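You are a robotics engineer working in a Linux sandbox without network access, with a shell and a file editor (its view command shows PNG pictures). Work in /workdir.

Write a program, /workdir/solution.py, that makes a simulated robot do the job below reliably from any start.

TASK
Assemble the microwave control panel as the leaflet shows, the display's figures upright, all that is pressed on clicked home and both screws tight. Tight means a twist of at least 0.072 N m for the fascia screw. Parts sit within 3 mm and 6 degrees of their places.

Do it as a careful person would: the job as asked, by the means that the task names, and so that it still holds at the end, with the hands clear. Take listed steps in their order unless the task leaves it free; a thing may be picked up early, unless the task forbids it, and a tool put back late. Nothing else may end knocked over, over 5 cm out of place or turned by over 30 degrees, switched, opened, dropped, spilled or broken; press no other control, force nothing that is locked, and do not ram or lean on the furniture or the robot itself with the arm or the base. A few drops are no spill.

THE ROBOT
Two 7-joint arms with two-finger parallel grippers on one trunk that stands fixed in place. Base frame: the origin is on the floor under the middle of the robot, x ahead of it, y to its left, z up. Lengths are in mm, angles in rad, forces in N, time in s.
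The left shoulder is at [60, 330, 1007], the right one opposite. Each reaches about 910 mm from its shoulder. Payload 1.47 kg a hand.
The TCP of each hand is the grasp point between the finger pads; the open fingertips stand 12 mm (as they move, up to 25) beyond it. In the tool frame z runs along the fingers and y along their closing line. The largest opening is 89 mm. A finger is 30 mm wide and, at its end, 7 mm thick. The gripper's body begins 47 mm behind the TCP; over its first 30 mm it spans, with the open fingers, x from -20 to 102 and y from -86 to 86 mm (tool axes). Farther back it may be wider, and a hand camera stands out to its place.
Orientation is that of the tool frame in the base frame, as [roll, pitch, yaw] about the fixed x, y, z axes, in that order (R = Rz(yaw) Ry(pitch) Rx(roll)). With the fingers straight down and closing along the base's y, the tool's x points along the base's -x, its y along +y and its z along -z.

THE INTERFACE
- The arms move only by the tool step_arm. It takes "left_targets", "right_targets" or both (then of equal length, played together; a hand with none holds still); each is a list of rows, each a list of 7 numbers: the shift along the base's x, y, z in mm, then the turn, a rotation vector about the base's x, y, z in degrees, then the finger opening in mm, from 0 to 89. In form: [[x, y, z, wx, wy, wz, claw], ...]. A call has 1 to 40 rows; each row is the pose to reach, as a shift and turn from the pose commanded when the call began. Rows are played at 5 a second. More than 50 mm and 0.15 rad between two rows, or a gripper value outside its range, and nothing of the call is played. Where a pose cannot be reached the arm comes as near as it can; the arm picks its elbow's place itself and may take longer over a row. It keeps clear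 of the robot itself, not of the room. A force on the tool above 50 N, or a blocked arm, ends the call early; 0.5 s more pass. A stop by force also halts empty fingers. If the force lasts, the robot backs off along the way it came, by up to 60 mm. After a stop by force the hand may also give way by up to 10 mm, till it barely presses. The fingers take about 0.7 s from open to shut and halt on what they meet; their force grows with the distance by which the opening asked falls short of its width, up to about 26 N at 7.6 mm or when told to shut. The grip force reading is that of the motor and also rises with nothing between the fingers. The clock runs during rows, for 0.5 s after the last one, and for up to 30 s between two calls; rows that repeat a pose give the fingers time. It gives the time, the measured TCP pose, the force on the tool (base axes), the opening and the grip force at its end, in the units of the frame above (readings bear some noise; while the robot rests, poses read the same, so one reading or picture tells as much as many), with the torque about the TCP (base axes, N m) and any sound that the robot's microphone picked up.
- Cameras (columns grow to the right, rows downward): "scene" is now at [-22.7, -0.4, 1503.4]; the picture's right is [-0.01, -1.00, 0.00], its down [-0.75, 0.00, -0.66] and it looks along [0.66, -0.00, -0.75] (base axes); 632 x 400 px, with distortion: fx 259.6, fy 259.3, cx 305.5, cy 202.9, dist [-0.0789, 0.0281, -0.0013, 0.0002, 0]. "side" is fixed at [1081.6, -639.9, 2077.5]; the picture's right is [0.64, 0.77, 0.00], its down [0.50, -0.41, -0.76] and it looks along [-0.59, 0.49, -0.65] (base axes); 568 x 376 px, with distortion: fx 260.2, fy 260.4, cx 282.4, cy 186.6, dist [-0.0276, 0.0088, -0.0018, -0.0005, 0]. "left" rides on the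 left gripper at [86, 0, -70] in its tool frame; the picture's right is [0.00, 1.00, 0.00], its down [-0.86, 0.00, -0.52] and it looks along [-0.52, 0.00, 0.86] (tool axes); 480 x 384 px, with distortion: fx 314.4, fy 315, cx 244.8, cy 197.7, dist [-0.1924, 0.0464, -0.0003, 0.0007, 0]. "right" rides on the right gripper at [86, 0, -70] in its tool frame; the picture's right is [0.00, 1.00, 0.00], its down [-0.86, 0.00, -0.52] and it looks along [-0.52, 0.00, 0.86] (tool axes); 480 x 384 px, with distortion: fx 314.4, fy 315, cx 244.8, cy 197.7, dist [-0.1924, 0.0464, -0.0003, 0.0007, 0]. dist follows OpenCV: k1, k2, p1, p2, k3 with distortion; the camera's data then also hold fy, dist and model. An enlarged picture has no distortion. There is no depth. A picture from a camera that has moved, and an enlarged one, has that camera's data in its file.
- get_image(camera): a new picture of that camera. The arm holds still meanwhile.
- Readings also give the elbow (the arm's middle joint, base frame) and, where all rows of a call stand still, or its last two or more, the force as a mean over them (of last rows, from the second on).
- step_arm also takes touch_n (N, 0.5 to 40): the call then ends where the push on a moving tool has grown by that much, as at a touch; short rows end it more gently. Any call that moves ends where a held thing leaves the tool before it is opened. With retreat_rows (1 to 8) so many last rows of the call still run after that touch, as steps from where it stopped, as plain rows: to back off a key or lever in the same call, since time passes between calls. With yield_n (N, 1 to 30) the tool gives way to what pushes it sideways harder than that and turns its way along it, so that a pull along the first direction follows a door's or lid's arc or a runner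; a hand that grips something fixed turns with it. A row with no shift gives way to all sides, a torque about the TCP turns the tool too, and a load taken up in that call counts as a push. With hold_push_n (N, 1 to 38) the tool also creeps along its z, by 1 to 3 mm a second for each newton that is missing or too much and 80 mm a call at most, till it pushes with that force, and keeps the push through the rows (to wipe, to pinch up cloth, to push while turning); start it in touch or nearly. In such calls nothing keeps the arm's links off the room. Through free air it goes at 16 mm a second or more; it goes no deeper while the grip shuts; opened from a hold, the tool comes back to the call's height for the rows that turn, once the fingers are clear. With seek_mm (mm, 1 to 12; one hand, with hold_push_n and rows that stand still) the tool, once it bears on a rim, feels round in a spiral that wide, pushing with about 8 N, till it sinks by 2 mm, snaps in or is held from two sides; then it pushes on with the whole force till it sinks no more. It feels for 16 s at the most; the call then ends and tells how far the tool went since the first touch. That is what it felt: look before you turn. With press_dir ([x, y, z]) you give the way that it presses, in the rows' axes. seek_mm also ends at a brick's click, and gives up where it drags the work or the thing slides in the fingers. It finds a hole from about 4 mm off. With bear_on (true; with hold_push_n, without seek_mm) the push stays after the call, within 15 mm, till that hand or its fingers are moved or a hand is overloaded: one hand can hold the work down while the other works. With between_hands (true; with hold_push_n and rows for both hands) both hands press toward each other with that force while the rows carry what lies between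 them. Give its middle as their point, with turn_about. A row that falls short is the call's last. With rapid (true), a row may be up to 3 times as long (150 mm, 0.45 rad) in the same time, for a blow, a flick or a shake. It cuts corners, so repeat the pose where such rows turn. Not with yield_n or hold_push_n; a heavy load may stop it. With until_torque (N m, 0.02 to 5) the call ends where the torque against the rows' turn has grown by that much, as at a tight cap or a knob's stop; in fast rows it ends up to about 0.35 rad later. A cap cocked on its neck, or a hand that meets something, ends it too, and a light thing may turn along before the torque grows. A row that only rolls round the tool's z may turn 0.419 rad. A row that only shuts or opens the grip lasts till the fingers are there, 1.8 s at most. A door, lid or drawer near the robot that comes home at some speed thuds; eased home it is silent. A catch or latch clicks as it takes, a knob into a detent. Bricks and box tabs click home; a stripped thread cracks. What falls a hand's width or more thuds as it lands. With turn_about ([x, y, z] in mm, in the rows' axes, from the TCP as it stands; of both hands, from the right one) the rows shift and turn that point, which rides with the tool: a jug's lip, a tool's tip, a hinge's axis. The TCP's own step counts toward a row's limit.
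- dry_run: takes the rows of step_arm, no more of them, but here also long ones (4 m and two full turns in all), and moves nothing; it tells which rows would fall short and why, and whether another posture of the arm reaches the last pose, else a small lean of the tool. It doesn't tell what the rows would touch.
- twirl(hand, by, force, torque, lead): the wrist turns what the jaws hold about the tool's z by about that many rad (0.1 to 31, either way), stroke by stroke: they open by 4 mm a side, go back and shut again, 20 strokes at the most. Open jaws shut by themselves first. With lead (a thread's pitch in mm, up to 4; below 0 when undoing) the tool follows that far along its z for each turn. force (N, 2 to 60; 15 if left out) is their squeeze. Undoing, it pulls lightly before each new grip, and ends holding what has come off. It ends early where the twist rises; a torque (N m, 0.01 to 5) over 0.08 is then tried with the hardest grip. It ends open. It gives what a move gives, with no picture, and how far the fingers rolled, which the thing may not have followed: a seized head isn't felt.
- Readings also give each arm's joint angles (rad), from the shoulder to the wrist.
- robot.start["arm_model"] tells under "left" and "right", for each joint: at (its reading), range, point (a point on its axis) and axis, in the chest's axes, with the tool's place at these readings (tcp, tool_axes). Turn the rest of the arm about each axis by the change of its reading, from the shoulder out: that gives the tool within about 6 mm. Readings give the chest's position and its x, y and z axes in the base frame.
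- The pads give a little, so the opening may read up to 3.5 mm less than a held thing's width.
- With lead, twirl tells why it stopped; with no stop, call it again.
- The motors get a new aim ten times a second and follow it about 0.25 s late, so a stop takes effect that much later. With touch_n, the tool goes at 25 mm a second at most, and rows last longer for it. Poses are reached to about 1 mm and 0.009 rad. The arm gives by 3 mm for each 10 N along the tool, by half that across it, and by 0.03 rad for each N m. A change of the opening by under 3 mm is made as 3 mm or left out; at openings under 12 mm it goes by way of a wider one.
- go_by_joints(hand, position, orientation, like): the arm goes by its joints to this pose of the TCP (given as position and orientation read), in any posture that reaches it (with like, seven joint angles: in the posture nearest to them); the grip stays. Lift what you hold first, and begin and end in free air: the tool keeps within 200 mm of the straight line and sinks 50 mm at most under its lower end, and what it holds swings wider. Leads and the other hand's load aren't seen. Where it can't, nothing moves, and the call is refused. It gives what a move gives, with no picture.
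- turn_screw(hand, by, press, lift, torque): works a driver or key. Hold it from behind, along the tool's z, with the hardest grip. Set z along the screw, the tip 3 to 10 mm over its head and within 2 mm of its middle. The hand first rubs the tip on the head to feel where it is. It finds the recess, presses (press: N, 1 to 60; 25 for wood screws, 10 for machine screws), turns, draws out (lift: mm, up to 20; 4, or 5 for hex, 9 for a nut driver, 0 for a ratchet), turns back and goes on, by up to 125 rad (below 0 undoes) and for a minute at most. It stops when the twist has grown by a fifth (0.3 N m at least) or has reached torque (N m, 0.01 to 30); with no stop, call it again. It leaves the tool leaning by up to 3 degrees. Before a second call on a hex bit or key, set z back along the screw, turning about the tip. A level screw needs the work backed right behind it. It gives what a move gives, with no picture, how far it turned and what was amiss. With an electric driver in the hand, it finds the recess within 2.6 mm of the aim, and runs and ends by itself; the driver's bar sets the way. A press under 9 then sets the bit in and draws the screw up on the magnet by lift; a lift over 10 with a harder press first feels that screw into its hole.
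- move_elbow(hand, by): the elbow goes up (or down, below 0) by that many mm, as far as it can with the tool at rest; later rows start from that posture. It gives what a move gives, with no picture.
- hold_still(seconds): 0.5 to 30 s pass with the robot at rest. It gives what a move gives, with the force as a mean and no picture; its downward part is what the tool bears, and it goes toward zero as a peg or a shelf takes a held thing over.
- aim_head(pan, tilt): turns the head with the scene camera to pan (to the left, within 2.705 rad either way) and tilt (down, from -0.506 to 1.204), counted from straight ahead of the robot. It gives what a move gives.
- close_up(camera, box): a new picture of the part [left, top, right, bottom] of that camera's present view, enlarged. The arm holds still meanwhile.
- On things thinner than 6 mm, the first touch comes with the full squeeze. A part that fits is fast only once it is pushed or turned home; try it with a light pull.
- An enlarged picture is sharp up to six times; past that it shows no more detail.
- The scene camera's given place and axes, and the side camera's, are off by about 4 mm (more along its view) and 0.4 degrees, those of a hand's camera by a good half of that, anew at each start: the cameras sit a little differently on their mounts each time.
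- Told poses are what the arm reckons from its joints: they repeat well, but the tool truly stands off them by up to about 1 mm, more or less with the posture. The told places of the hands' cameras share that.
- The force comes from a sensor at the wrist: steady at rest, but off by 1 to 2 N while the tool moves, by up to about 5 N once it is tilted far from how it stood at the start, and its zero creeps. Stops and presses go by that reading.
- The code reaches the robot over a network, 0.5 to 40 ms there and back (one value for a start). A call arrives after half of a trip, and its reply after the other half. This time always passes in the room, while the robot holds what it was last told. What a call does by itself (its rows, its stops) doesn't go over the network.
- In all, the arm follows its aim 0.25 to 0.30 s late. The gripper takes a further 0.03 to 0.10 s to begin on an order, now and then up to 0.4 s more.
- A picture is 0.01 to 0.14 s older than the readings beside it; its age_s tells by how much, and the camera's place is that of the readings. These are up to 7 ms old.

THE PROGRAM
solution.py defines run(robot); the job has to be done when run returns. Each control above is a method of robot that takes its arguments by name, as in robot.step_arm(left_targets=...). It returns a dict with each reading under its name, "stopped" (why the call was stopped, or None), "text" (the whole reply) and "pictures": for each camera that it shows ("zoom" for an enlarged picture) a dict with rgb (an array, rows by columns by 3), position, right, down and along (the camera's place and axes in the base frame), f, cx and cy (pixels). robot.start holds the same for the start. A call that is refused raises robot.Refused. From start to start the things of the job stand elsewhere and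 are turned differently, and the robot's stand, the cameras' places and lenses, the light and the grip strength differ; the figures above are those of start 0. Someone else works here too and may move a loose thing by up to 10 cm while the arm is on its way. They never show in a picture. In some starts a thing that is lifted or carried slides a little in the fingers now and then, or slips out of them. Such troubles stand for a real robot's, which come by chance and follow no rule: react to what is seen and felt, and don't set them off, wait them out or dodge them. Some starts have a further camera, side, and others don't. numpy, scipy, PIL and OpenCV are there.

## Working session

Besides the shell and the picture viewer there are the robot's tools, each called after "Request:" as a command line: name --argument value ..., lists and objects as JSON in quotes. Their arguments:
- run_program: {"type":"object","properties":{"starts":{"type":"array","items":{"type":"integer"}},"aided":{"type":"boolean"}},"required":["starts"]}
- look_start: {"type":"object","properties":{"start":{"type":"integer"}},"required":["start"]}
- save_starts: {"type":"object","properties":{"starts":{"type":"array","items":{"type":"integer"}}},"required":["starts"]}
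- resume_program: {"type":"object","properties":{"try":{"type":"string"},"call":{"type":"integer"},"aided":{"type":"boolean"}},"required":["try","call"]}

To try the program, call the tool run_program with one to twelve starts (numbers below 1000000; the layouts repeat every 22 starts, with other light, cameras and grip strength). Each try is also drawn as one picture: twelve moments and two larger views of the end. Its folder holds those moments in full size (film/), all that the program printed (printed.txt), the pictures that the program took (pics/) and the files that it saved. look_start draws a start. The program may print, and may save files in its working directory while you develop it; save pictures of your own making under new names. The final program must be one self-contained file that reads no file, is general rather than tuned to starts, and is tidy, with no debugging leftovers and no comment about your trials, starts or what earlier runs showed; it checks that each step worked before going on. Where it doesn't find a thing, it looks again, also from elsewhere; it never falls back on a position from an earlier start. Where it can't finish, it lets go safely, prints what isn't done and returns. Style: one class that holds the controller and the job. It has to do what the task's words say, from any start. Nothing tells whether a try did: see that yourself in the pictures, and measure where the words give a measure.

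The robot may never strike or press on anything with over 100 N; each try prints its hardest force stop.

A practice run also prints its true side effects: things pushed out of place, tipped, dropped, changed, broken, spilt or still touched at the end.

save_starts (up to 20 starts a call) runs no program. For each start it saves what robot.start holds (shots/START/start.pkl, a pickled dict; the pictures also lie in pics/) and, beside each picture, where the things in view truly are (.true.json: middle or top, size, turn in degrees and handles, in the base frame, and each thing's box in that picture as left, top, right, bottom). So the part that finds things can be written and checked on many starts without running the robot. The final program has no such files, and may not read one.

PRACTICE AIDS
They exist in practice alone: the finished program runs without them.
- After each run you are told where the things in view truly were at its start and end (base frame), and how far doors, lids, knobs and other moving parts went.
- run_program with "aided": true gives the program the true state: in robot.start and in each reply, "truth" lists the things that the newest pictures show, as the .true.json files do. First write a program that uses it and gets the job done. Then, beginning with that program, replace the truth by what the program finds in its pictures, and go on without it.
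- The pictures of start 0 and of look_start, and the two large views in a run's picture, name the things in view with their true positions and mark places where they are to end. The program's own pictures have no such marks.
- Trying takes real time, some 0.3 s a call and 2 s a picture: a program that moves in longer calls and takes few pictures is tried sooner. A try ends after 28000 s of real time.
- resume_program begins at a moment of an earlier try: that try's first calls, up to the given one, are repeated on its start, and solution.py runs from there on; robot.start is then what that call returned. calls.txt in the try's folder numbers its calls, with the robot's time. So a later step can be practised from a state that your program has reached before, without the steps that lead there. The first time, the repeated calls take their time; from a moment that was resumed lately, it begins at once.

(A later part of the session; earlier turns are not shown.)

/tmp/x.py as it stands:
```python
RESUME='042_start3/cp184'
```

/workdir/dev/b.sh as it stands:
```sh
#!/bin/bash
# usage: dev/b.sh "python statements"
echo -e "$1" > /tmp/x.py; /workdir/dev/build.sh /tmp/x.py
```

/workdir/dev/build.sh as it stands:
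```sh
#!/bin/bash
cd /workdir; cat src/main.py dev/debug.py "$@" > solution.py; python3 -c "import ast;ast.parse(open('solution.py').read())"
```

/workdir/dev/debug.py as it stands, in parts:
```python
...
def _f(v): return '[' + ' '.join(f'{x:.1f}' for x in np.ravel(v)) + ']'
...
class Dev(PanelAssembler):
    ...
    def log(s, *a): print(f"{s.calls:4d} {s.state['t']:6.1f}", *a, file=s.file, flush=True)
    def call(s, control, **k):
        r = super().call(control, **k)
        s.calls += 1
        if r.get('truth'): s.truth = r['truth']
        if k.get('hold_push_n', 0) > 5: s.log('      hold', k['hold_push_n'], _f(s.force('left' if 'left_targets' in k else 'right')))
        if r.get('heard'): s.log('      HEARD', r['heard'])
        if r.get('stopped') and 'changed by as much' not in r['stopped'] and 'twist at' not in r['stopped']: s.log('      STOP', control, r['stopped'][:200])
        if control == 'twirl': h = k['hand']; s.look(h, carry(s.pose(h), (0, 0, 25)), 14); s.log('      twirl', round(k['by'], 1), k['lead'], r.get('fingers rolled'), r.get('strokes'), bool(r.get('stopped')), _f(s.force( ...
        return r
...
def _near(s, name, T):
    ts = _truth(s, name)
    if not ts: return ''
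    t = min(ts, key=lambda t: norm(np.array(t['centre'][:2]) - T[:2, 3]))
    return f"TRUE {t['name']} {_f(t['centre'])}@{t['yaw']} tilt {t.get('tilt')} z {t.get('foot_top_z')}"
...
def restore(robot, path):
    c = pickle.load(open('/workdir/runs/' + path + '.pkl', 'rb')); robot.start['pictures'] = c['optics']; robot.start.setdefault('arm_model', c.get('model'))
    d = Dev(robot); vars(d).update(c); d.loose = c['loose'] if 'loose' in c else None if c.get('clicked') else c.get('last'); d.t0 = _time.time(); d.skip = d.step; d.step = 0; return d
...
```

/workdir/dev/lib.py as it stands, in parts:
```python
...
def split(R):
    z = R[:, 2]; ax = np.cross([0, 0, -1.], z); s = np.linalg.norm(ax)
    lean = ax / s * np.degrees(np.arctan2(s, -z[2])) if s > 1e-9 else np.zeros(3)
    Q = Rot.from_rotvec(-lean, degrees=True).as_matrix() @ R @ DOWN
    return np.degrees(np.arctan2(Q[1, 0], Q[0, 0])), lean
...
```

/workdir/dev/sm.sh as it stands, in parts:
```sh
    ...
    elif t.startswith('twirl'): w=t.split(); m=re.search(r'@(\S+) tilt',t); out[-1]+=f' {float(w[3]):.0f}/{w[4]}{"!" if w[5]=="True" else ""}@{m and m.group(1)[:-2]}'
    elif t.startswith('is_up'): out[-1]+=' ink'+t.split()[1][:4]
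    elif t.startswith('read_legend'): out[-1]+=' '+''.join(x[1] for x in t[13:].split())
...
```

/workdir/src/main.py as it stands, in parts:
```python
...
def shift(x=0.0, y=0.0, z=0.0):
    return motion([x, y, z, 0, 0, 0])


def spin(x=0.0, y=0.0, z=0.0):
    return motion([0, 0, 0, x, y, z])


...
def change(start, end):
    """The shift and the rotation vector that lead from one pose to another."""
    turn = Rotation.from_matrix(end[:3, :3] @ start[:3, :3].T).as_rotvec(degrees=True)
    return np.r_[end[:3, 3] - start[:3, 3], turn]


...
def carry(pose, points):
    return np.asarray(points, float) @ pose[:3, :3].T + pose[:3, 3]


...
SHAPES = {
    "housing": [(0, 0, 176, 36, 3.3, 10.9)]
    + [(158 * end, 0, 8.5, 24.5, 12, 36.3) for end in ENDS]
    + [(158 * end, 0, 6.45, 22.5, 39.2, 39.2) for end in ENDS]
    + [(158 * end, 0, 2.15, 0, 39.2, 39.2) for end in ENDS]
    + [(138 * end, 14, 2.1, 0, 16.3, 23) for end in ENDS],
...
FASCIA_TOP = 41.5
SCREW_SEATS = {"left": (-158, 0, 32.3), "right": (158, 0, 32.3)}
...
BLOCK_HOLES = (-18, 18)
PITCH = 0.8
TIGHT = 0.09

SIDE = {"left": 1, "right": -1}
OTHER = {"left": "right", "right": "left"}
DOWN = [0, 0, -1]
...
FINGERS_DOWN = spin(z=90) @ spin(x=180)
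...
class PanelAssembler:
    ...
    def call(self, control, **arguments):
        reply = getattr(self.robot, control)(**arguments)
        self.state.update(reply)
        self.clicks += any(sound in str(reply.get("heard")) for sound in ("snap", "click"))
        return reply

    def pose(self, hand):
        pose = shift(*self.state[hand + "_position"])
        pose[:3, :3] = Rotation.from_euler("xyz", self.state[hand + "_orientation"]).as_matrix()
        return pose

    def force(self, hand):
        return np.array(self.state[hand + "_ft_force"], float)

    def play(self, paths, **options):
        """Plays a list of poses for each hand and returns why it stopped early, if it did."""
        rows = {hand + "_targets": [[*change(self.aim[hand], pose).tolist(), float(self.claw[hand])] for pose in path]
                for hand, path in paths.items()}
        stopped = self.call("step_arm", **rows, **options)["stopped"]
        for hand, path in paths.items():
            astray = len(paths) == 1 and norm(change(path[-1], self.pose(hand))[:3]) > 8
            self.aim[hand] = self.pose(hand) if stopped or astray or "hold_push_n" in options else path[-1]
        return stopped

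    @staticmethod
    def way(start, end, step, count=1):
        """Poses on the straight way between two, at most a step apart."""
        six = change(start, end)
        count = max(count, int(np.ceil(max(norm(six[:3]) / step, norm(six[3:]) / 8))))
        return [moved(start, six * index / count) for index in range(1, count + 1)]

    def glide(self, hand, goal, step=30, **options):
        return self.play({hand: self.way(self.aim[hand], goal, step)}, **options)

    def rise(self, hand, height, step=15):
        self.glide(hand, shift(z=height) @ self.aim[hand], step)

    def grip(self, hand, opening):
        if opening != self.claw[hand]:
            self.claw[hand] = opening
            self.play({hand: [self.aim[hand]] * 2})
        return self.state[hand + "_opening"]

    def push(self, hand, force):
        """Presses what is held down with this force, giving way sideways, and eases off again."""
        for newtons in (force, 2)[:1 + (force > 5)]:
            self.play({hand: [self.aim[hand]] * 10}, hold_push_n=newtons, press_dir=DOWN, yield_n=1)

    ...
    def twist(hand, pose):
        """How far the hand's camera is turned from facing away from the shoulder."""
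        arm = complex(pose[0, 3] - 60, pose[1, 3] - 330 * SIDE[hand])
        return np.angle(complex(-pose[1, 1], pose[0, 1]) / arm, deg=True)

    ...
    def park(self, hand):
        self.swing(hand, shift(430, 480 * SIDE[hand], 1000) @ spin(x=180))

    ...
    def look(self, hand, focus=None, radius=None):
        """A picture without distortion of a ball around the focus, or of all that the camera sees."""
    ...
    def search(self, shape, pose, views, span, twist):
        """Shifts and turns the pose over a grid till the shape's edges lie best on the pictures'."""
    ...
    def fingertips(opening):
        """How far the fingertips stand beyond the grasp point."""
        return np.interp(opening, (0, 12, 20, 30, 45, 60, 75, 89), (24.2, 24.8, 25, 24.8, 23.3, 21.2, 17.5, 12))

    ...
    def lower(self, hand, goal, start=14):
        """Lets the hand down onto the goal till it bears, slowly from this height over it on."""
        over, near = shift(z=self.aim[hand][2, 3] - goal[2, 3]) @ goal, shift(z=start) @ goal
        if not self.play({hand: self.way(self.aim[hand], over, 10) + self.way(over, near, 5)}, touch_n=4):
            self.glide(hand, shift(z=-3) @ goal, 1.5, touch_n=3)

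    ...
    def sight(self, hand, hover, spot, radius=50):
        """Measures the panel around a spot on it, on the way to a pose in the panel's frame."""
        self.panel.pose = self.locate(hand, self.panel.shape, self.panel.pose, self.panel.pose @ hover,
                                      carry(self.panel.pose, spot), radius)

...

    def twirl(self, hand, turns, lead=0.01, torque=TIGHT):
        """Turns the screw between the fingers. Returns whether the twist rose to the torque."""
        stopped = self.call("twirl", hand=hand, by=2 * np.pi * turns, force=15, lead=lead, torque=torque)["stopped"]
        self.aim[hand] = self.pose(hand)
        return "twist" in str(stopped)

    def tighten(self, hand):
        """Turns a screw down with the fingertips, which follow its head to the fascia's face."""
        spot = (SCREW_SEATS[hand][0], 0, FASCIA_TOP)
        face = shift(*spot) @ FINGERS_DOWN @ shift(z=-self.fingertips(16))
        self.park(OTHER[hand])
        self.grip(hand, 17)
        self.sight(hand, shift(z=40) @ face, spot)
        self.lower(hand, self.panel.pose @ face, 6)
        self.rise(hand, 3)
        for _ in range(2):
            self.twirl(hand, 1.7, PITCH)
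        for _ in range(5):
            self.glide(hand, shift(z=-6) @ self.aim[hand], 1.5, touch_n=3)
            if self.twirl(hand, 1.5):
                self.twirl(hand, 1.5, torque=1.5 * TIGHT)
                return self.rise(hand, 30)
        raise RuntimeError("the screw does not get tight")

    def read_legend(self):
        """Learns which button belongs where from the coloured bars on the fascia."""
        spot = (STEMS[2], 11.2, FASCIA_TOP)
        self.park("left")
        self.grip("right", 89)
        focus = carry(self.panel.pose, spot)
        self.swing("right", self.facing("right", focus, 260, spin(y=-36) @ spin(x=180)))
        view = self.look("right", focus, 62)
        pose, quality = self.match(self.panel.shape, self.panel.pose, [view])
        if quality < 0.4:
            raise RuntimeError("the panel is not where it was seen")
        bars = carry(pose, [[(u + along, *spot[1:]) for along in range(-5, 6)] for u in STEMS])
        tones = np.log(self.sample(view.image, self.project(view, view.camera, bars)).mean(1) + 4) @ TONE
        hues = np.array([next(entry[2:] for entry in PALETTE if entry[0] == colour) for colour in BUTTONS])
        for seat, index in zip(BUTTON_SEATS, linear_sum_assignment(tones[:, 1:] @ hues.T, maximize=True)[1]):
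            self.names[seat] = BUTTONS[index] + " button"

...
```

```bash
cd /workdir && grep -n "close_up" runs/046_start3/calls.txt | tail -5; cat > /tmp/e.py <<'EOF'
def run(robot):
    s = restore(robot, '045_start3/cp302')
    hand = 'left'
    s.aim = {h: s.pose(h) for h in SIDE}; s.claw[hand] = 16
    base = s.aim[hand] @ spin(z=90)
    def roll(a, b, step=20, **k):
        n = int(np.ceil(abs(b - a) / step))
        return s.play({hand: [base @ spin(z=x) for x in np.linspace(a, b, n + 1)[1:]]}, **k)
    def ang(): return Rotation.from_matrix((inv(base) @ s.pose(hand))[:3, :3]).as_rotvec(degrees=True)[2]
    def yaw():
        s.look(hand, carry(s.pose(hand), (0, 0, 25)), 14); return _near(s, 'screw', s.pose(hand))[38:44]
    def stroke(by, step, th=None):
        s.grip(hand, 0)
        st = roll(-90, -90 + by, step, **({'until_torque': th} if th else {})); a = ang(); T = s.state[hand + '_torque'][2]
        s.grip(hand, 16); roll(a, -90)
        print(by, step, th, 'STOP' if st else '-', f'{a + 90:.1f}', T, yaw())
    print(yaw())
    stroke(60, 3, 0.02)
    stroke(60, 3, 0.03)
    for th in (0.03, 0.04, 0.05, 0.06, 0.07, 0.08, 0.09, 0.1): stroke(60, 1.5, th)
    for th in (0.07, 0.08, 0.09, 0.1, 0.11): stroke(160, 8, th)
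    for i in range(4): stroke(180, 23)
    for i in range(3): stroke(180, 6)
    for i in range(2):
        r = s.call('twirl', hand=hand, by=3, force=60, torque=0.2); print('twirl60', r.get('stopped'), r.get('fingers rolled'), yaw())
EOF
dev/build.sh /tmp/e.py
```

```text
372:372 527.9 s close_up
378:378 536.7 s close_up
384:384 545.5 s close_up
390:390 554.3 s close_up
396:396 563.0 s close_up
```

Request:
resume_program --try "046_start3" --call 384 --aided true

```text
start 3: the program crashed; ended at 755 s after 113 calls; force stops 0; side effects: none; picture: runs/047_start3/film.png
truly, at the start (base frame, mm): panel housing middle [611.0, 50.0, 759.0], turned -90.0 degrees; panel circuit board middle [749.0, 17.0, 768.0], turned -89.0 degrees; panel fascia middle [832.0, -16.0, 755.0], turned -86.0 degrees; display module middle [643.0, 307.0, 751.0], turned -116.0 degrees; plug-in relay middle [783.0, 197.0, 748.0], turned -71.0 degrees; plug-in relay middle [633.0, 391.0, 748.0], turned -59.0 degrees; buzzer middle [715.0, 407.0, 747.0], turned -118.0 degrees; blue panel button middle [575.0, -203.0, 746.0], turned -80.0 degrees; yellow panel button middle [542.0, -155.0, 746.0], turned -72.0 degrees; white panel button middle [525.0, -214.0, 746.0], turned -115.0 degrees; red panel button middle [693.0, -98.0, 746.0], turned -67.0 degrees; green panel button middle [559.0, -250.0, 746.0], turned -73.0 degrees; panel knob middle [730.0, 234.0, 748.0], turned -76.0 degrees; panel knob middle [858.0, 368.0, 748.0], turned -123.0 degrees; fascia screw middle [734.0, -177.0, 757.0], turned -82.0 degrees; fascia screw middle [738.0, -212.0, 757.0], turned -82.0 degrees
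truly, at the end (base frame, mm): panel housing middle [610.0, 51.0, 759.0], turned -90.0 degrees; panel fascia middle [610.0, 51.0, 767.0], turned -90.0 degrees; display module middle [610.0, 121.0, 770.0], turned -90.0 degrees; white panel button middle [525.0, -214.0, 746.0], turned -115.0 degrees; panel knob middle [730.0, 234.0, 748.0], turned -76.0 degrees; panel knob middle [858.0, 368.0, 748.0], turned -123.0 degrees; fascia screw middle [610.0, 209.0, 777.0], turned -77.0 degrees; board rest middle [749.0, 17.0, 745.0], turned -89.0 degrees; purple screwdriver middle [746.0, -317.0, 755.0], turned 5.0 degrees; fascia screw block middle [736.0, -195.0, 748.0], turned -82.0 degrees; leaflet middle [1018.0, 36.0, 873.0], turned -80.0 degrees
-38.0 
60 3 0.02 STOP 6.3 -0.01 -44.0 
60 3 0.03 STOP 0.0 -0.03 -43.0 
60 1.5 0.03 STOP 0.6 -0.02 -43.0 
60 1.5 0.04 STOP 5.7 -0.02 -47.0 
60 1.5 0.05 STOP 11.3 -0.04 -51.0 
60 1.5 0.06 STOP 13.4 -0.04 -53.0 
60 1.5 0.07 STOP 14.5 -0.04 -53.0 
60 1.5 0.08 STOP 17.9 -0.02 -56.0 
60 1.5 0.09 - 59.9 0.03 -63.0 
60 1.5 0.1 - 59.7 0.02 -67.0 
160 8 0.07 STOP 1.6 0.0 -67.0 
160 8 0.08 - 160.0 -0.01 -68.0 
160 8 0.09 - 160.2 0.01 -70.0 
160 8 0.1 - 159.9 0.03 -71.0 
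160 8 0.11 - 160.3 0.02 -72.0 
180 23 None - 180.2 -0.02 -73.0 
180 23 None - 180.1 0.06 -73.0 
180 23 None - 180.3 0.02 -74.0 
180 23 None - 180.3 0.0 -74.0 
180 6 None - 180.1 0.01 -75.0 
180 6 None - 180.1 0.02 -76.0 
180 6 None - 180.3 0.0 -77.0 
Traceback (most recent call last):
  File "solution.py", line 1118, in run
    r = s.call('twirl', hand=hand, by=3, force=60, torque=0.2); print('twirl60', r.get('stopped'), r.get('fingers rolled'), yaw())
  File "solution.py", line 1025, in call
    if control == 'twirl': h = k['hand']; s.look(h, carry(s.pose(h), (0, 0, 25)), 14); s.log('      twirl', round(k['by'], 1), k['lead'], r.get('fingers rolled'), r.get('strokes'), bool(r.get('stopped')), _f(s.force(h)), _near(s, 'screw', s.pose(h))[18:])
                                                                                                                               ~^^^^^^^^
KeyError: 'lead'
```

```bash
cd /workdir && sed -i "s/round(k\['by'\], 1), k\['lead'\]/round(k['by'], 1), k.get('lead')/" dev/debug.py && cat > /tmp/e.py <<'EOF'
def run(robot):
    s = restore(robot, '045_start3/cp302')
    hand = 'left'
    s.aim = {h: s.pose(h) for h in SIDE}; s.claw[hand] = 16
    base = s.aim[hand] @ spin(z=90)
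    def ang(): return Rotation.from_matrix((inv(base) @ s.pose(hand))[:3, :3]).as_rotvec(degrees=True)[2]
    def yaw():
        s.look(hand, carry(s.pose(hand), (0, 0, 25)), 14); return _near(s, 'screw', s.pose(hand))[18:44]
    print(yaw())
    s.rise(hand, 10); s.grip(hand, 0)
    top = shift(z=10) @ base
    s.glide(hand, top @ spin(z=-60))
    s.glide(hand, shift(z=-3) @ base @ spin(z=-60), 1.5, touch_n=3)
    print('touch', _f(change(base, s.pose(hand))))
    inward = (60, 330 * SIDE[hand]) - s.aim[hand][:2, 3]
    way = [*(0.35 * inward / norm(inward)).tolist(), -1]
    for f in (20, 30, 37):
        s.play({hand: [s.aim[hand]] * 8}, hold_push_n=f, press_dir=way)
        print(f, _f(s.force(hand)), s.state[hand + '_torque'])
        for th in (0.06, 0.09, 0.12):
            a = ang()
            st = s.play({hand: [s.aim[hand] @ spin(z=x) for x in range(1, 16)]}, until_torque=th)
            print('  ', th, 'STOP' if st else '-', f'{ang() - a:.1f}', _f(s.force(hand)), s.state[hand + '_torque'], yaw(), s.state.get('heard'))
    s.play({hand: [s.aim[hand]] * 8}, hold_push_n=2, press_dir=way)
    s.rise(hand, 10)
EOF
dev/build.sh /tmp/e.py
```

```text
(no output)
```

Request:
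resume_program --try "046_start3" --call 384 --aided true

```text
start 3: the program ran to its end; ended at 590 s after 28 calls; force stops 0; side effects: none; picture: runs/048_start3/film.png
truly, at the start (base frame, mm): panel housing middle [611.0, 50.0, 759.0], turned -90.0 degrees; panel circuit board middle [749.0, 17.0, 768.0], turned -89.0 degrees; panel fascia middle [832.0, -16.0, 755.0], turned -86.0 degrees; display module middle [643.0, 307.0, 751.0], turned -116.0 degrees; plug-in relay middle [783.0, 197.0, 748.0], turned -71.0 degrees; plug-in relay middle [633.0, 391.0, 748.0], turned -59.0 degrees; buzzer middle [715.0, 407.0, 747.0], turned -118.0 degrees; blue panel button middle [575.0, -203.0, 746.0], turned -80.0 degrees; yellow panel button middle [542.0, -155.0, 746.0], turned -72.0 degrees; white panel button middle [525.0, -214.0, 746.0], turned -115.0 degrees; red panel button middle [693.0, -98.0, 746.0], turned -67.0 degrees; green panel button middle [559.0, -250.0, 746.0], turned -73.0 degrees; panel knob middle [730.0, 234.0, 748.0], turned -76.0 degrees; panel knob middle [858.0, 368.0, 748.0], turned -123.0 degrees; fascia screw middle [734.0, -177.0, 757.0], turned -82.0 degrees; fascia screw middle [738.0, -212.0, 757.0], turned -82.0 degrees
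truly, at the end (base frame, mm): panel housing middle [610.0, 51.0, 759.0], turned -90.0 degrees; panel circuit board middle [610.0, 51.0, 774.0], turned -90.0 degrees; panel fascia middle [610.0, 51.0, 767.0], turned -90.0 degrees; display module middle [610.0, 121.0, 770.0], turned -90.0 degrees; white panel button middle [525.0, -214.0, 746.0], turned -115.0 degrees; panel knob middle [730.0, 234.0, 748.0], turned -76.0 degrees; panel knob middle [858.0, 368.0, 748.0], turned -123.0 degrees; fascia screw middle [610.0, 209.0, 777.0], turned -52.0 degrees; board rest middle [749.0, 17.0, 745.0], turned -89.0 degrees; purple screwdriver middle [746.0, -317.0, 755.0], turned 5.0 degrees; fascia screw block middle [736.0, -195.0, 748.0], turned -82.0 degrees; leaflet middle [1018.0, 36.0, 873.0], turned -80.0 degrees
[610.0 209.0 777.0]@-38.0 
touch [-0.4 0.3 3.4 0.1 0.1 59.9]
20 [-4.4 0.3 22.9] [0.04, 0.06, -0.02]
   0.06 STOP 11.1 [-0.4 -0.2 0.8] [0.06, -0.04, -0.01] [610.0 209.0 777.0]@-48.0  None
   0.09 - 15.2 [-0.8 -0.6 2.0] [0.05, -0.07, -0.01] [610.0 209.0 777.0]@-48.0  None
   0.12 - 14.4 [-0.4 -0.5 2.4] [0.07, -0.06, 0.0] [610.0 209.0 777.0]@-48.0  None
30 [-5.4 0.5 33.3] [0.07, 0.11, 0.0]
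   0.06 STOP 2.4 [-0.7 -0.2 2.7] [0.03, -0.05, 0.0] [610.0 209.0 777.0]@-50.0  None
   0.09 - 15.0 [0.1 -0.3 2.3] [0.02, -0.05, 0.0] [610.0 209.0 777.0]@-50.0  None
   0.12 - 14.9 [-1.2 -1.0 3.0] [0.03, -0.02, 0.0] [610.0 209.0 777.0]@-50.0  None
37 [-6.7 1.2 41.2] [0.13, 0.18, 0.01]
   0.06 STOP 1.9 [-2.7 -0.8 4.5] [0.05, 0.01, 0.0] [610.0 209.0 777.0]@-52.0  None
   0.09 - 14.9 [-0.6 -0.8 2.3] [0.03, -0.07, 0.0] [610.0 209.0 777.0]@-52.0  None
   0.12 - 15.0 [0.7 -1.1 2.0] [-0.01, -0.06, 0.01] [610.0 209.0 777.0]@-52.0  None
```

```bash
cd /workdir && python3 - <<'EOF'
s=open('/tmp/e.py').read()
i=s.index("    for f in (20, 30, 37)"); j=s.index("    s.play({hand: [s.aim[hand]] * 8}, hold_push_n=2")
s=s[:i]+'''    for f, th in ((20, 0.08), (30, 0.08), (37, 0.08), (37, 0.1), (37, 0.12), (37, 0.14)):
        a = ang()
        st = s.play({hand: [s.aim[hand]] * 6 + [s.aim[hand] @ spin(z=x) for x in range(1, 21)]}, hold_push_n=f, press_dir=way, until_torque=th)
        print(f, th, 'STOP' if st else '-', f'{ang() - a:.1f}', _f(s.force(hand)), s.state[hand + '_torque'], yaw(), s.state.get('heard'))
'''+s[j:]
open('/tmp/e.py','w').write(s)
EOF
dev/build.sh /tmp/e.py
```

```text
(no output)
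```

Request:
resume_program --try "046_start3" --call 384 --aided true

```text
start 3: the program ran to its end; ended at 592 s after 19 calls; force stops 0; side effects: none; picture: runs/049_start3/film.png
truly, at the start (base frame, mm): panel housing middle [611.0, 50.0, 759.0], turned -90.0 degrees; panel circuit board middle [749.0, 17.0, 768.0], turned -89.0 degrees; panel fascia middle [832.0, -16.0, 755.0], turned -86.0 degrees; display module middle [643.0, 307.0, 751.0], turned -116.0 degrees; plug-in relay middle [783.0, 197.0, 748.0], turned -71.0 degrees; plug-in relay middle [633.0, 391.0, 748.0], turned -59.0 degrees; buzzer middle [715.0, 407.0, 747.0], turned -118.0 degrees; blue panel button middle [575.0, -203.0, 746.0], turned -80.0 degrees; yellow panel button middle [542.0, -155.0, 746.0], turned -72.0 degrees; white panel button middle [525.0, -214.0, 746.0], turned -115.0 degrees; red panel button middle [693.0, -98.0, 746.0], turned -67.0 degrees; green panel button middle [559.0, -250.0, 746.0], turned -73.0 degrees; panel knob middle [730.0, 234.0, 748.0], turned -76.0 degrees; panel knob middle [858.0, 368.0, 748.0], turned -123.0 degrees; fascia screw middle [734.0, -177.0, 757.0], turned -82.0 degrees; fascia screw middle [738.0, -212.0, 757.0], turned -82.0 degrees
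truly, at the end (base frame, mm): panel housing middle [610.0, 51.0, 759.0], turned -90.0 degrees; panel circuit board middle [610.0, 51.0, 774.0], turned -90.0 degrees; panel fascia middle [610.0, 51.0, 767.0], turned -90.0 degrees; display module middle [610.0, 121.0, 770.0], turned -90.0 degrees; white panel button middle [525.0, -214.0, 746.0], turned -115.0 degrees; panel knob middle [730.0, 234.0, 748.0], turned -76.0 degrees; panel knob middle [858.0, 368.0, 748.0], turned -123.0 degrees; fascia screw middle [611.0, 209.0, 777.0], turned -68.0 degrees; board rest middle [749.0, 17.0, 745.0], turned -89.0 degrees; purple screwdriver middle [746.0, -317.0, 755.0], turned 5.0 degrees; fascia screw block middle [736.0, -195.0, 748.0], turned -82.0 degrees; leaflet middle [1018.0, 36.0, 873.0], turned -80.0 degrees
[610.0 209.0 777.0]@-38.0 
touch [-0.4 0.3 3.4 0.1 0.1 59.9]
20 0.08 - 19.9 [-2.8 0.1 21.0] [0.04, 0.01, 0.03] [610.0 209.0 777.0]@-54.0  None
30 0.08 STOP 13.2 [-1.5 -0.6 3.2] [0.05, 0.0, -0.02] [610.0 209.0 777.0]@-63.0  None
37 0.08 STOP 0.3 [-1.7 -1.2 2.9] [0.04, -0.03, 0.0] [610.0 209.0 777.0]@-63.0  None
37 0.1 STOP 3.4 [-2.9 -0.7 4.1] [0.04, 0.0, 0.01] [610.0 209.0 777.0]@-64.0  None
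37 0.12 - 19.9 [-7.9 -0.2 42.0] [0.09, 0.23, 0.03] [610.0 209.0 777.0]@-66.0  None
37 0.14 - 20.0 [-7.7 -2.6 42.0] [0.11, 0.21, 0.06] [611.0 209.0 777.0]@-68.0  None
```

```bash
cd /workdir && python3 - <<'EOF'
p='src/main.py'; s=open(p).read()
def rep(a,b,n=1):
    global s
    assert s.count(a)>=1, a
    s=s.replace(a,b,n)
i=s.index("    def twirl(self"); j=s.index("    def read_legend(self")
s=s[:i]+'''    def tighten(self, hand):
        """Runs a screw down between the fingers, then turns it tight under the pressed fingertips."""
        spot = (SCREW_SEATS[hand][0], 0, FASCIA_TOP)
        face = shift(*spot) @ FINGERS_DOWN @ shift(z=-self.fingertips(16))
        self.park(OTHER[hand])
        self.grip(hand, 16)
        self.sight(hand, shift(z=40) @ face, spot)
        self.lower(hand, self.panel.pose @ face, 6)
        centre, firm = self.aim[hand] @ spin(z=self.twist(hand, self.aim[hand])), 0
        for _ in range(20):
            self.roll(hand, centre, -90)
            if abs(self.grip(hand, 0) - 2 * SHAPES["screw"][0][2]) > 2.5:
                self.grip(hand, 16)
                raise RuntimeError("the fingers did not get the screw's head")
            firm = firm + 1 if self.roll(hand, centre, 90, until_torque=0.05) else 0
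            self.grip(hand, 16)
            if firm == 2:
                break
        self.roll(hand, centre, -60)
        self.rise(hand, 12)
        self.grip(hand, 0)
        self.glide(hand, shift(z=-14) @ self.aim[hand], 1.5, touch_n=3)
        resisted = []
        for torque in (TIGHT, TIGHT) + (1.5 * TIGHT,) * 3:
            path = [self.aim[hand] @ spin(z=max(0, angle)) for angle in range(-7, 31)]
            resisted.append(self.play({hand: path}, hold_push_n=37, press_dir=self.downward(hand), until_torque=torque))
        self.rise(hand, 30)
        if not any(resisted):
            raise RuntimeError("the screw does not get tight")

'''+s[j:]
rep('''PITCH = 0.8
TIGHT = 0.09
''','''TIGHT = 0.085
''')
i=s.index("    def push(self"); j=s.index("    @staticmethod\n    def stretch")
s=s[:i]+'''    def roll(self, hand, centre, angle, **options):
        """Rolls the hand about its own axis to an angle from the centre pose."""
        now = inv(centre) @ self.aim[hand]
        angles = np.linspace(np.degrees(np.arctan2(now[1, 0], now[0, 0])), angle, 10)
        return self.play({hand: [centre @ spin(z=angle) for angle in angles]}, **options)

    def downward(self, hand):
        """The way to press for a straight push: somewhat inward, as the loaded arm bends outward."""
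        inward = (60, 330 * SIDE[hand]) - self.aim[hand][:2, 3]
        return [*(0.35 * inward / norm(inward)).tolist(), -1]

    def push(self, hand, force):
        """Presses what is held down with this force, giving way sideways, and eases off again."""
        for newtons in (force, 2)[:1 + (force > 5)]:
            self.play({hand: [self.aim[hand]] * 10}, hold_push_n=newtons, press_dir=DOWN, yield_n=1)

    def press(self, hand):
        """Presses straight down, harder and harder till something clicks, and eases off again."""
        free, clicks = self.force(hand), self.clicks
        for newtons in (14, 20, 26, 32, 37, 37):
            relief = shift(*(self.force(hand) - free)[:2] / 6)
            self.play({hand: [relief @ self.aim[hand]] * 8}, hold_push_n=newtons, press_dir=self.downward(hand))
            if self.clicks > clicks:
                break
        self.play({hand: [self.aim[hand]] * 8}, hold_push_n=2, press_dir=self.downward(hand))

'''+s[j:]
open(p,'w').write(s)
p='dev/debug.py'; s=open(p).read()
rep("        if r.get('heard')","""        if k.get('until_torque'):
            h = 'left' if 'left_targets' in k else 'right'
            if 'hold_push_n' in k or r.get('stopped'): s.look(h, carry(s.pose(h), (0, 0, 25)), 14)
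            s.log('      turn', k['until_torque'], bool(r.get('stopped')), _f(s.force(h)), _near(s, 'screw', s.pose(h))[18:] if 'hold_push_n' in k or r.get('stopped') else '')
        if r.get('heard')""")
rep("and 'twist at' not in r['stopped']","and not k.get('until_torque')")
open(p,'w').write(s)
p='dev/sm.sh'; s=open(p).read()
rep("    elif t.startswith('is_up')","""    elif t.startswith('turn'): w=t.split(); m=re.search(r'@(\\S+) tilt',t); out[-1]+=(f' {w[1][1:]}{"!" if w[2]=="True" else ""}@{m.group(1)[:-2]}' if m else '.')
    elif t.startswith('is_up')""")
open(p,'w').write(s)
EOF
dev/b.sh "STOP=15; RESUME='045_start3/cp302'"; grep -E "hold" runs/045_start3/log.txt | tail -12
```

```text
 193  277.5       hold 14 [-0.7 0.8 14.8]
 194  279.7       hold 20 [0.1 0.0 20.6]
 382 1055.6       hold 8 [-1.6 0.2 8.8]
 421 1113.0       hold 8 [-1.3 -1.2 7.7]
 447 1147.5       hold 8 [-0.9 -0.7 8.8]
 473 1182.1       hold 8 [0.2 -0.4 7.3]
 499 1218.2       hold 8 [-0.8 -0.7 9.2]
 525 1252.9       hold 8 [-0.7 0.5 7.7]
 537 1271.9       hold 14 [-1.8 -0.1 14.8]
 538 1274.1       hold 20 [-2.5 0.5 22.9]
 563 1313.3       hold 8 [-0.1 -0.3 8.1]
 575 1332.2       hold 14 [0.6 -1.0 13.2]
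```

Request:
resume_program --try "045_start3" --call 302 --aided true

```text
start 3: the program ran to its end; ended at 805 s after 174 calls; force stops 0; side effects: none; picture: runs/050_start3/film.png
truly, at the start (base frame, mm): panel housing middle [611.0, 50.0, 759.0], turned -90.0 degrees; panel circuit board middle [749.0, 17.0, 768.0], turned -89.0 degrees; panel fascia middle [832.0, -16.0, 755.0], turned -86.0 degrees; display module middle [643.0, 307.0, 751.0], turned -116.0 degrees; plug-in relay middle [783.0, 197.0, 748.0], turned -71.0 degrees; plug-in relay middle [633.0, 391.0, 748.0], turned -59.0 degrees; buzzer middle [715.0, 407.0, 747.0], turned -118.0 degrees; blue panel button middle [575.0, -203.0, 746.0], turned -80.0 degrees; yellow panel button middle [542.0, -155.0, 746.0], turned -72.0 degrees; white panel button middle [525.0, -214.0, 746.0], turned -115.0 degrees; red panel button middle [693.0, -98.0, 746.0], turned -67.0 degrees; green panel button middle [559.0, -250.0, 746.0], turned -73.0 degrees; panel knob middle [730.0, 234.0, 748.0], turned -76.0 degrees; panel knob middle [858.0, 368.0, 748.0], turned -123.0 degrees; fascia screw middle [734.0, -177.0, 757.0], turned -82.0 degrees; fascia screw middle [738.0, -212.0, 757.0], turned -82.0 degrees
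truly, at the end (base frame, mm): panel housing middle [611.0, 51.0, 759.0], turned -90.0 degrees; panel fascia middle [610.0, 51.0, 767.0], turned -90.0 degrees; display module middle [611.0, 121.0, 770.0], turned -90.0 degrees; white panel button middle [525.0, -214.0, 746.0], turned -115.0 degrees; panel knob middle [730.0, 234.0, 748.0], turned -76.0 degrees; panel knob middle [858.0, 368.0, 748.0], turned -123.0 degrees; purple screwdriver middle [746.0, -317.0, 755.0], turned 5.0 degrees
Try 1 to tighten the left screw failed: the screw does not get tight.
Try 2 to tighten the left screw failed: the screw does not get tight.
Try 3 to tighten the left screw failed: the screw does not get tight.
Try 4 to tighten the left screw failed: the screw does not get tight.
Not done: tighten the left screw, tighten the right screw, read the buttons' colours, set button 1 on, click button 1 home, set button 2 on, click button 2 home, set button 3 on, click button 3 home, set button 4 on, click button 4 home, set button 5 on, click button 5 home, set knob 1 on, click knob 1 home, set knob 2 on, click knob 2 home.
```

```bash
cd /workdir && grep -E "turn|hold|lower|STOP|HEARD" runs/050_start3/log.txt | cut -c1-200 | head -70; sed -n 360,366p runs/050_start3/calls.txt
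```

```text
 311  439.1   lower err [0.3 0.3 -0.1 -0.1 0.1 -0.3] F [-0.4 0.1 0.0]
 314  446.3       turn 0.05 False [0.3 -0.5 -0.5] 
 319  453.8       turn 0.05 True [0.5 -0.1 -0.5] [610.0 208.0 781.0]@-3.0 tilt 0 z [772.0, 790.0]
 324  461.0       turn 0.05 True [-1.0 -0.2 -0.5] [610.0 208.0 781.0]@-111.0 tilt 0 z [772.0, 790.0]
 330  476.8       hold 37 [-5.5 1.2 42.9]
 331  476.8       turn 0.085 False [-5.5 1.2 42.9] [610.0 -108.0 782.0]@-79.0 tilt 0 z [773.0, 791.0]
 332  485.0       hold 37 [-3.7 0.1 39.7]
 333  485.0       turn 0.085 False [-3.7 0.1 39.7] [610.0 -108.0 782.0]@-79.0 tilt 0 z [773.0, 791.0]
 334  493.3       hold 37 [-5.7 -0.6 41.0]
 335  493.3       turn 0.1275 False [-5.7 -0.6 41.0] [610.0 -108.0 782.0]@-79.0 tilt 0 z [773.0, 791.0]
 336  501.6       hold 37 [-6.6 -0.5 41.9]
 337  501.6       turn 0.1275 False [-6.6 -0.5 41.9] [610.0 -108.0 782.0]@-79.0 tilt 0 z [773.0, 791.0]
 338  509.8       hold 37 [-6.3 -0.7 41.7]
 339  509.8       turn 0.1275 False [-6.3 -0.7 41.7] [610.0 -108.0 782.0]@-79.0 tilt 0 z [773.0, 791.0]
 355  533.3   lower err [0.1 0.2 -0.4 -0.2 0.1 -0.0] F [-0.5 -0.1 0.3]
 359  539.6       turn 0.05 True [-0.5 0.7 -0.4] [610.0 208.0 780.0]@-58.0 tilt 0 z [771.0, 789.0]
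 364  547.1       turn 0.05 True [-0.2 0.0 -0.3] [610.0 208.0 780.0]@-159.0 tilt 0 z [771.0, 789.0]
 370  563.0       hold 37 [-6.1 1.4 44.0]
 371  563.0       turn 0.085 False [-6.1 1.4 44.0] [610.0 -108.0 782.0]@-79.0 tilt 0 z [773.0, 791.0]
 372  571.2       hold 37 [-5.6 0.5 40.9]
 373  571.2       turn 0.085 False [-5.6 0.5 40.9] [610.0 -108.0 782.0]@-79.0 tilt 0 z [773.0, 791.0]
 374  579.5       hold 37 [-5.8 0.9 40.5]
 375  579.5       turn 0.1275 False [-5.8 0.9 40.5] [610.0 -108.0 782.0]@-79.0 tilt 0 z [773.0, 791.0]
 376  587.7       hold 37 [-4.5 0.1 40.5]
 377  587.7       turn 0.1275 False [-4.5 0.1 40.5] [610.0 -108.0 782.0]@-79.0 tilt 0 z [773.0, 791.0]
 378  596.0       hold 37 [-3.7 0.8 39.4]
 379  596.0       turn 0.1275 False [-3.7 0.8 39.4] [610.0 -108.0 782.0]@-79.0 tilt 0 z [773.0, 791.0]
 395  619.7   lower err [0.6 -0.0 -0.1 -0.0 0.2 -0.1] F [-1.0 -0.3 0.5]
 399  625.2       turn 0.05 True [-0.4 -0.4 -0.3] [610.0 208.0 779.0]@-49.0 tilt 0 z [770.0, 788.0]
 404  632.7       turn 0.05 True [-0.9 0.0 -0.4] [610.0 209.0 779.0]@-123.0 tilt 0 z [770.0, 788.0]
 410  648.8       hold 37 [-7.4 0.5 41.9]
 411  648.8       turn 0.085 False [-7.4 0.5 41.9] [610.0 -108.0 782.0]@-79.0 tilt 0 z [773.0, 791.0]
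 412  657.1       hold 37 [-6.1 -0.6 41.1]
 413  657.1       turn 0.085 False [-6.1 -0.6 41.1] [610.0 -108.0 782.0]@-79.0 tilt 0 z [773.0, 791.0]
 414  665.3       hold 37 [-7.1 -1.2 41.4]
 415  665.3       turn 0.1275 False [-7.1 -1.2 41.4] [610.0 -107.0 782.0]@-79.0 tilt 0 z [773.0, 791.0]
 416  673.6       hold 37 [-7.5 -1.3 40.6]
 417  673.6       turn 0.1275 False [-7.5 -1.3 40.6] [610.0 -107.0 782.0]@-79.0 tilt 0 z [773.0, 791.0]
 418  681.8       hold 37 [-9.1 -0.2 41.4]
 419  681.8       turn 0.1275 False [-9.1 -0.2 41.4] [610.0 -107.0 782.0]@-79.0 tilt 0 z [773.0, 791.0]
 435  705.4   lower err [-0.1 0.0 -0.8 -0.0 0.1 -0.1] F [-0.6 0.0 0.0]
 438  712.2       turn 0.05 False [-0.1 -0.4 -0.2] 
 443  719.9       turn 0.05 True [-1.7 0.1 0.0] [610.0 209.0 778.0]@103.0 tilt 0 z [769.0, 787.0]
 447  728.4       turn 0.05 False [-0.9 2.9 -0.3] 
 452  736.5       turn 0.05 True [-0.4 0.1 -0.2] [610.0 209.0 777.0]@-169.0 tilt 0 z [768.0, 786.0]
 457  744.0       turn 0.05 True [0.1 -0.1 -0.5] [610.0 209.0 777.0]@67.0 tilt 0 z [768.0, 786.0]
 463  760.6       hold 37 [-6.1 0.7 41.4]
 464  760.6       turn 0.085 False [-6.1 0.7 41.4] [610.0 -107.0 782.0]@-79.0 tilt 0 z [773.0, 791.0]
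 465  768.8       hold 37 [-6.2 0.6 40.5]
 466  768.8       turn 0.085 False [-6.2 0.6 40.5] [610.0 -107.0 782.0]@-79.0 tilt 0 z [773.0, 791.0]
 467  777.1       hold 37 [-9.0 0.3 42.5]
 468  777.1       turn 0.1275 False [-9.0 0.3 42.5] [610.0 -107.0 782.0]@-79.0 tilt 0 z [773.0, 791.0]
 469  785.7       hold 37 [-9.1 2.3 43.3]
 470  785.7       turn 0.1275 False [-9.1 2.3 43.3] [610.0 -107.0 782.0]@-79.0 tilt 0 z [773.0, 791.0]
 471  798.0       hold 37 [-5.3 0.7 41.0]
 472  798.0       turn 0.1275 False [-5.3 0.7 41.0] [610.0 -107.0 782.0]@-79.0 tilt 0 z [773.0, 791.0]
360 540.9 s step_arm
361 543.5 s step_arm
362 544.7 s step_arm
363 547.1 s step_arm
364 547.2 s close_up
365 548.4 s step_arm
366 551.0 s step_arm
```

```bash
cd /workdir && python3 - <<'EOF'
p='src/main.py'; s=open(p).read()
def rep(a,b,n=1):
    global s
    assert s.count(a)>=1, a
    s=s.replace(a,b,n)
i=s.index("        centre, firm ="); j=s.index("    def read_legend(self")
s=s[:i]+'''        centre = self.aim[hand] @ spin(z=self.twist(hand, self.aim[hand]))
        for _ in range(2 * SCREW_TURNS):
            self.roll(hand, centre, -90)
            got = abs(self.grip(hand, 0) - 2 * SHAPES["screw"][0][2]) < 2.5
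            self.roll(hand, centre, 90)
            self.grip(hand, 16)
            if not got:
                raise RuntimeError("the fingers did not get the screw's head")
        self.roll(hand, centre, -60)
        self.rise(hand, 12)
        self.grip(hand, 0)
        self.glide(hand, shift(z=-14) @ self.aim[hand], 1.5, touch_n=3)
        resisted = []
        for torque in (TIGHT, TIGHT) + (1.5 * TIGHT,) * 3:
            path = [self.aim[hand] @ spin(z=max(0, angle)) for angle in range(-7, 31)]
            resisted.append(self.play({hand: path}, hold_push_n=37, press_dir=self.downward(hand), until_torque=torque))
        self.rise(hand, 30)
        if not any(resisted):
            raise RuntimeError("the screw does not get tight")

'''+s[j:]
rep('TIGHT = 0.085\n','SCREW_TURNS = 7\nTIGHT = 0.085\n')
rep("def roll(self, hand, centre, angle, **options):","def roll(self, hand, centre, angle):")
rep("        return self.play({hand: [centre @ spin(z=angle) for angle in angles]}, **options)","        self.play({hand: [centre @ spin(z=angle) for angle in angles]})")
open(p,'w').write(s)
p='dev/debug.py'; s=open(p).read()
rep("s.look(h, carry(s.pose(h), (0, 0, 25)), 14)\n            s.log('      turn', k['until_torque'], bool(r.get('stopped')), _f(s.force(h)), _near(s, 'screw', s.pose(h))[18:] if 'hold_push_n' in k or r.get('stopped') else '')",
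    "s.look(h, carry(s.pose(h), (0, 0, 25)), 14)\n            s.log('      turn', k['until_torque'], bool(r.get('stopped')), _f(s.force(h)), _near(s, 'screw', s.pose(h))[18:], r.get('stopped'))")
open(p,'w').write(s)
EOF
dev/b.sh "STOP=15; RESUME='045_start3/cp302'"
```

```text
(no output)
```

Request:
resume_program --try "045_start3" --call 302 --aided true

```text
start 3: the program ran to its end; ended at 767 s after 160 calls; force stops 0; side effects: cp screw0 is still touched; picture: runs/051_start3/film.png
truly, at the start (base frame, mm): panel housing middle [611.0, 50.0, 759.0], turned -90.0 degrees; panel circuit board middle [749.0, 17.0, 768.0], turned -89.0 degrees; panel fascia middle [832.0, -16.0, 755.0], turned -86.0 degrees; display module middle [643.0, 307.0, 751.0], turned -116.0 degrees; plug-in relay middle [783.0, 197.0, 748.0], turned -71.0 degrees; plug-in relay middle [633.0, 391.0, 748.0], turned -59.0 degrees; buzzer middle [715.0, 407.0, 747.0], turned -118.0 degrees; blue panel button middle [575.0, -203.0, 746.0], turned -80.0 degrees; yellow panel button middle [542.0, -155.0, 746.0], turned -72.0 degrees; white panel button middle [525.0, -214.0, 746.0], turned -115.0 degrees; red panel button middle [693.0, -98.0, 746.0], turned -67.0 degrees; green panel button middle [559.0, -250.0, 746.0], turned -73.0 degrees; panel knob middle [730.0, 234.0, 748.0], turned -76.0 degrees; panel knob middle [858.0, 368.0, 748.0], turned -123.0 degrees; fascia screw middle [734.0, -177.0, 757.0], turned -82.0 degrees; fascia screw middle [738.0, -212.0, 757.0], turned -82.0 degrees
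truly, at the end (base frame, mm): panel housing middle [610.0, 51.0, 759.0], turned -90.0 degrees; panel circuit board middle [610.0, 51.0, 774.0], turned -90.0 degrees; panel fascia middle [610.0, 51.0, 767.0], turned -90.0 degrees; display module middle [610.0, 121.0, 770.0], turned -90.0 degrees; blue panel button middle [575.0, -203.0, 746.0], turned -80.0 degrees; yellow panel button middle [542.0, -155.0, 746.0], turned -72.0 degrees; white panel button middle [525.0, -214.0, 746.0], turned -115.0 degrees; red panel button middle [693.0, -98.0, 746.0], turned -67.0 degrees; green panel button middle [559.0, -250.0, 746.0], turned -73.0 degrees; panel knob middle [730.0, 234.0, 748.0], turned -76.0 degrees; panel knob middle [858.0, 368.0, 748.0], turned -123.0 degrees; fascia screw middle [610.0, -107.0, 777.0], turned -106.0 degrees; fascia screw block middle [736.0, -195.0, 748.0], turned -82.0 degrees; board rest middle [749.0, 17.0, 745.0], turned -89.0 degrees; purple screwdriver middle [746.0, -317.0, 755.0], turned 5.0 degrees; leaflet middle [1018.0, 36.0, 873.0], turned -80.0 degrees
```

```bash
cd /workdir && grep -E "turn|lower|STOP|HEARD" runs/051_start3/log.txt | cut -c1-250 | head -70
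```

```text
 311  437.5   lower err [0.0 -0.3 -0.0 -0.1 0.2 -0.2] F [-0.3 0.0 -0.1]
 373  554.3       turn 0.085 True [-2.6 -0.5 3.6] [610.0 -107.0 782.0]@-79.0 tilt 0 z [773.0, 791.0] stopped in row 10 (left hand): the torque grew by the amount asked; the commanded pose is now the measured one
 375  556.9       turn 0.085 True [-1.9 -0.6 2.6] [610.0 -107.0 782.0]@-79.0 tilt 0 z [773.0, 791.0] stopped in row 11 (left hand): the torque grew by the amount asked; the commanded pose is now the measured one
 377  570.3       turn 0.1275 False [-4.5 -0.8 40.6] [610.0 -107.0 782.0]@-79.0 tilt 0 z [773.0, 791.0] None
 379  583.0       turn 0.1275 False [-6.0 -2.5 42.0] [610.0 -107.0 782.0]@-79.0 tilt 0 z [773.0, 791.0] None
 381  594.0       turn 0.1275 False [-8.7 -4.3 42.0] [611.0 209.0 777.0]@-77.0 tilt 0 z [768.0, 786.0] None
 391  609.1   lower err [-0.5 -0.4 0.0 0.1 0.2 -0.2] F [0.0 0.2 0.5]
 453  727.4       turn 0.085 True [-0.8 0.4 2.0] [609.0 -107.0 777.0]@-96.0 tilt 0 z [768.0, 786.0] stopped in row 11 (right hand): the torque grew by the amount asked; the commanded pose is now the measured one
 455  730.0       turn 0.085 True [-2.3 0.3 4.1] [609.0 -107.0 777.0]@-96.0 tilt 0 z [768.0, 786.0] stopped in row 11 (right hand): the torque grew by the amount asked; the commanded pose is now the measured one
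 457  743.1       turn 0.1275 False [-2.2 -2.1 40.6] [610.0 -107.0 777.0]@-101.0 tilt 0 z [768.0, 786.0] None
 459  753.8       turn 0.1275 False [-0.7 -5.2 38.8] [610.0 -107.0 777.0]@-104.0 tilt 0 z [768.0, 786.0] None
 461  766.4       turn 0.1275 False [-3.9 -9.0 41.8] [610.0 -107.0 777.0]@-106.0 tilt 0 z [768.0, 786.0] None
```

```bash
cd /workdir && dev/b.sh "" && nproc
```

```text
2
```

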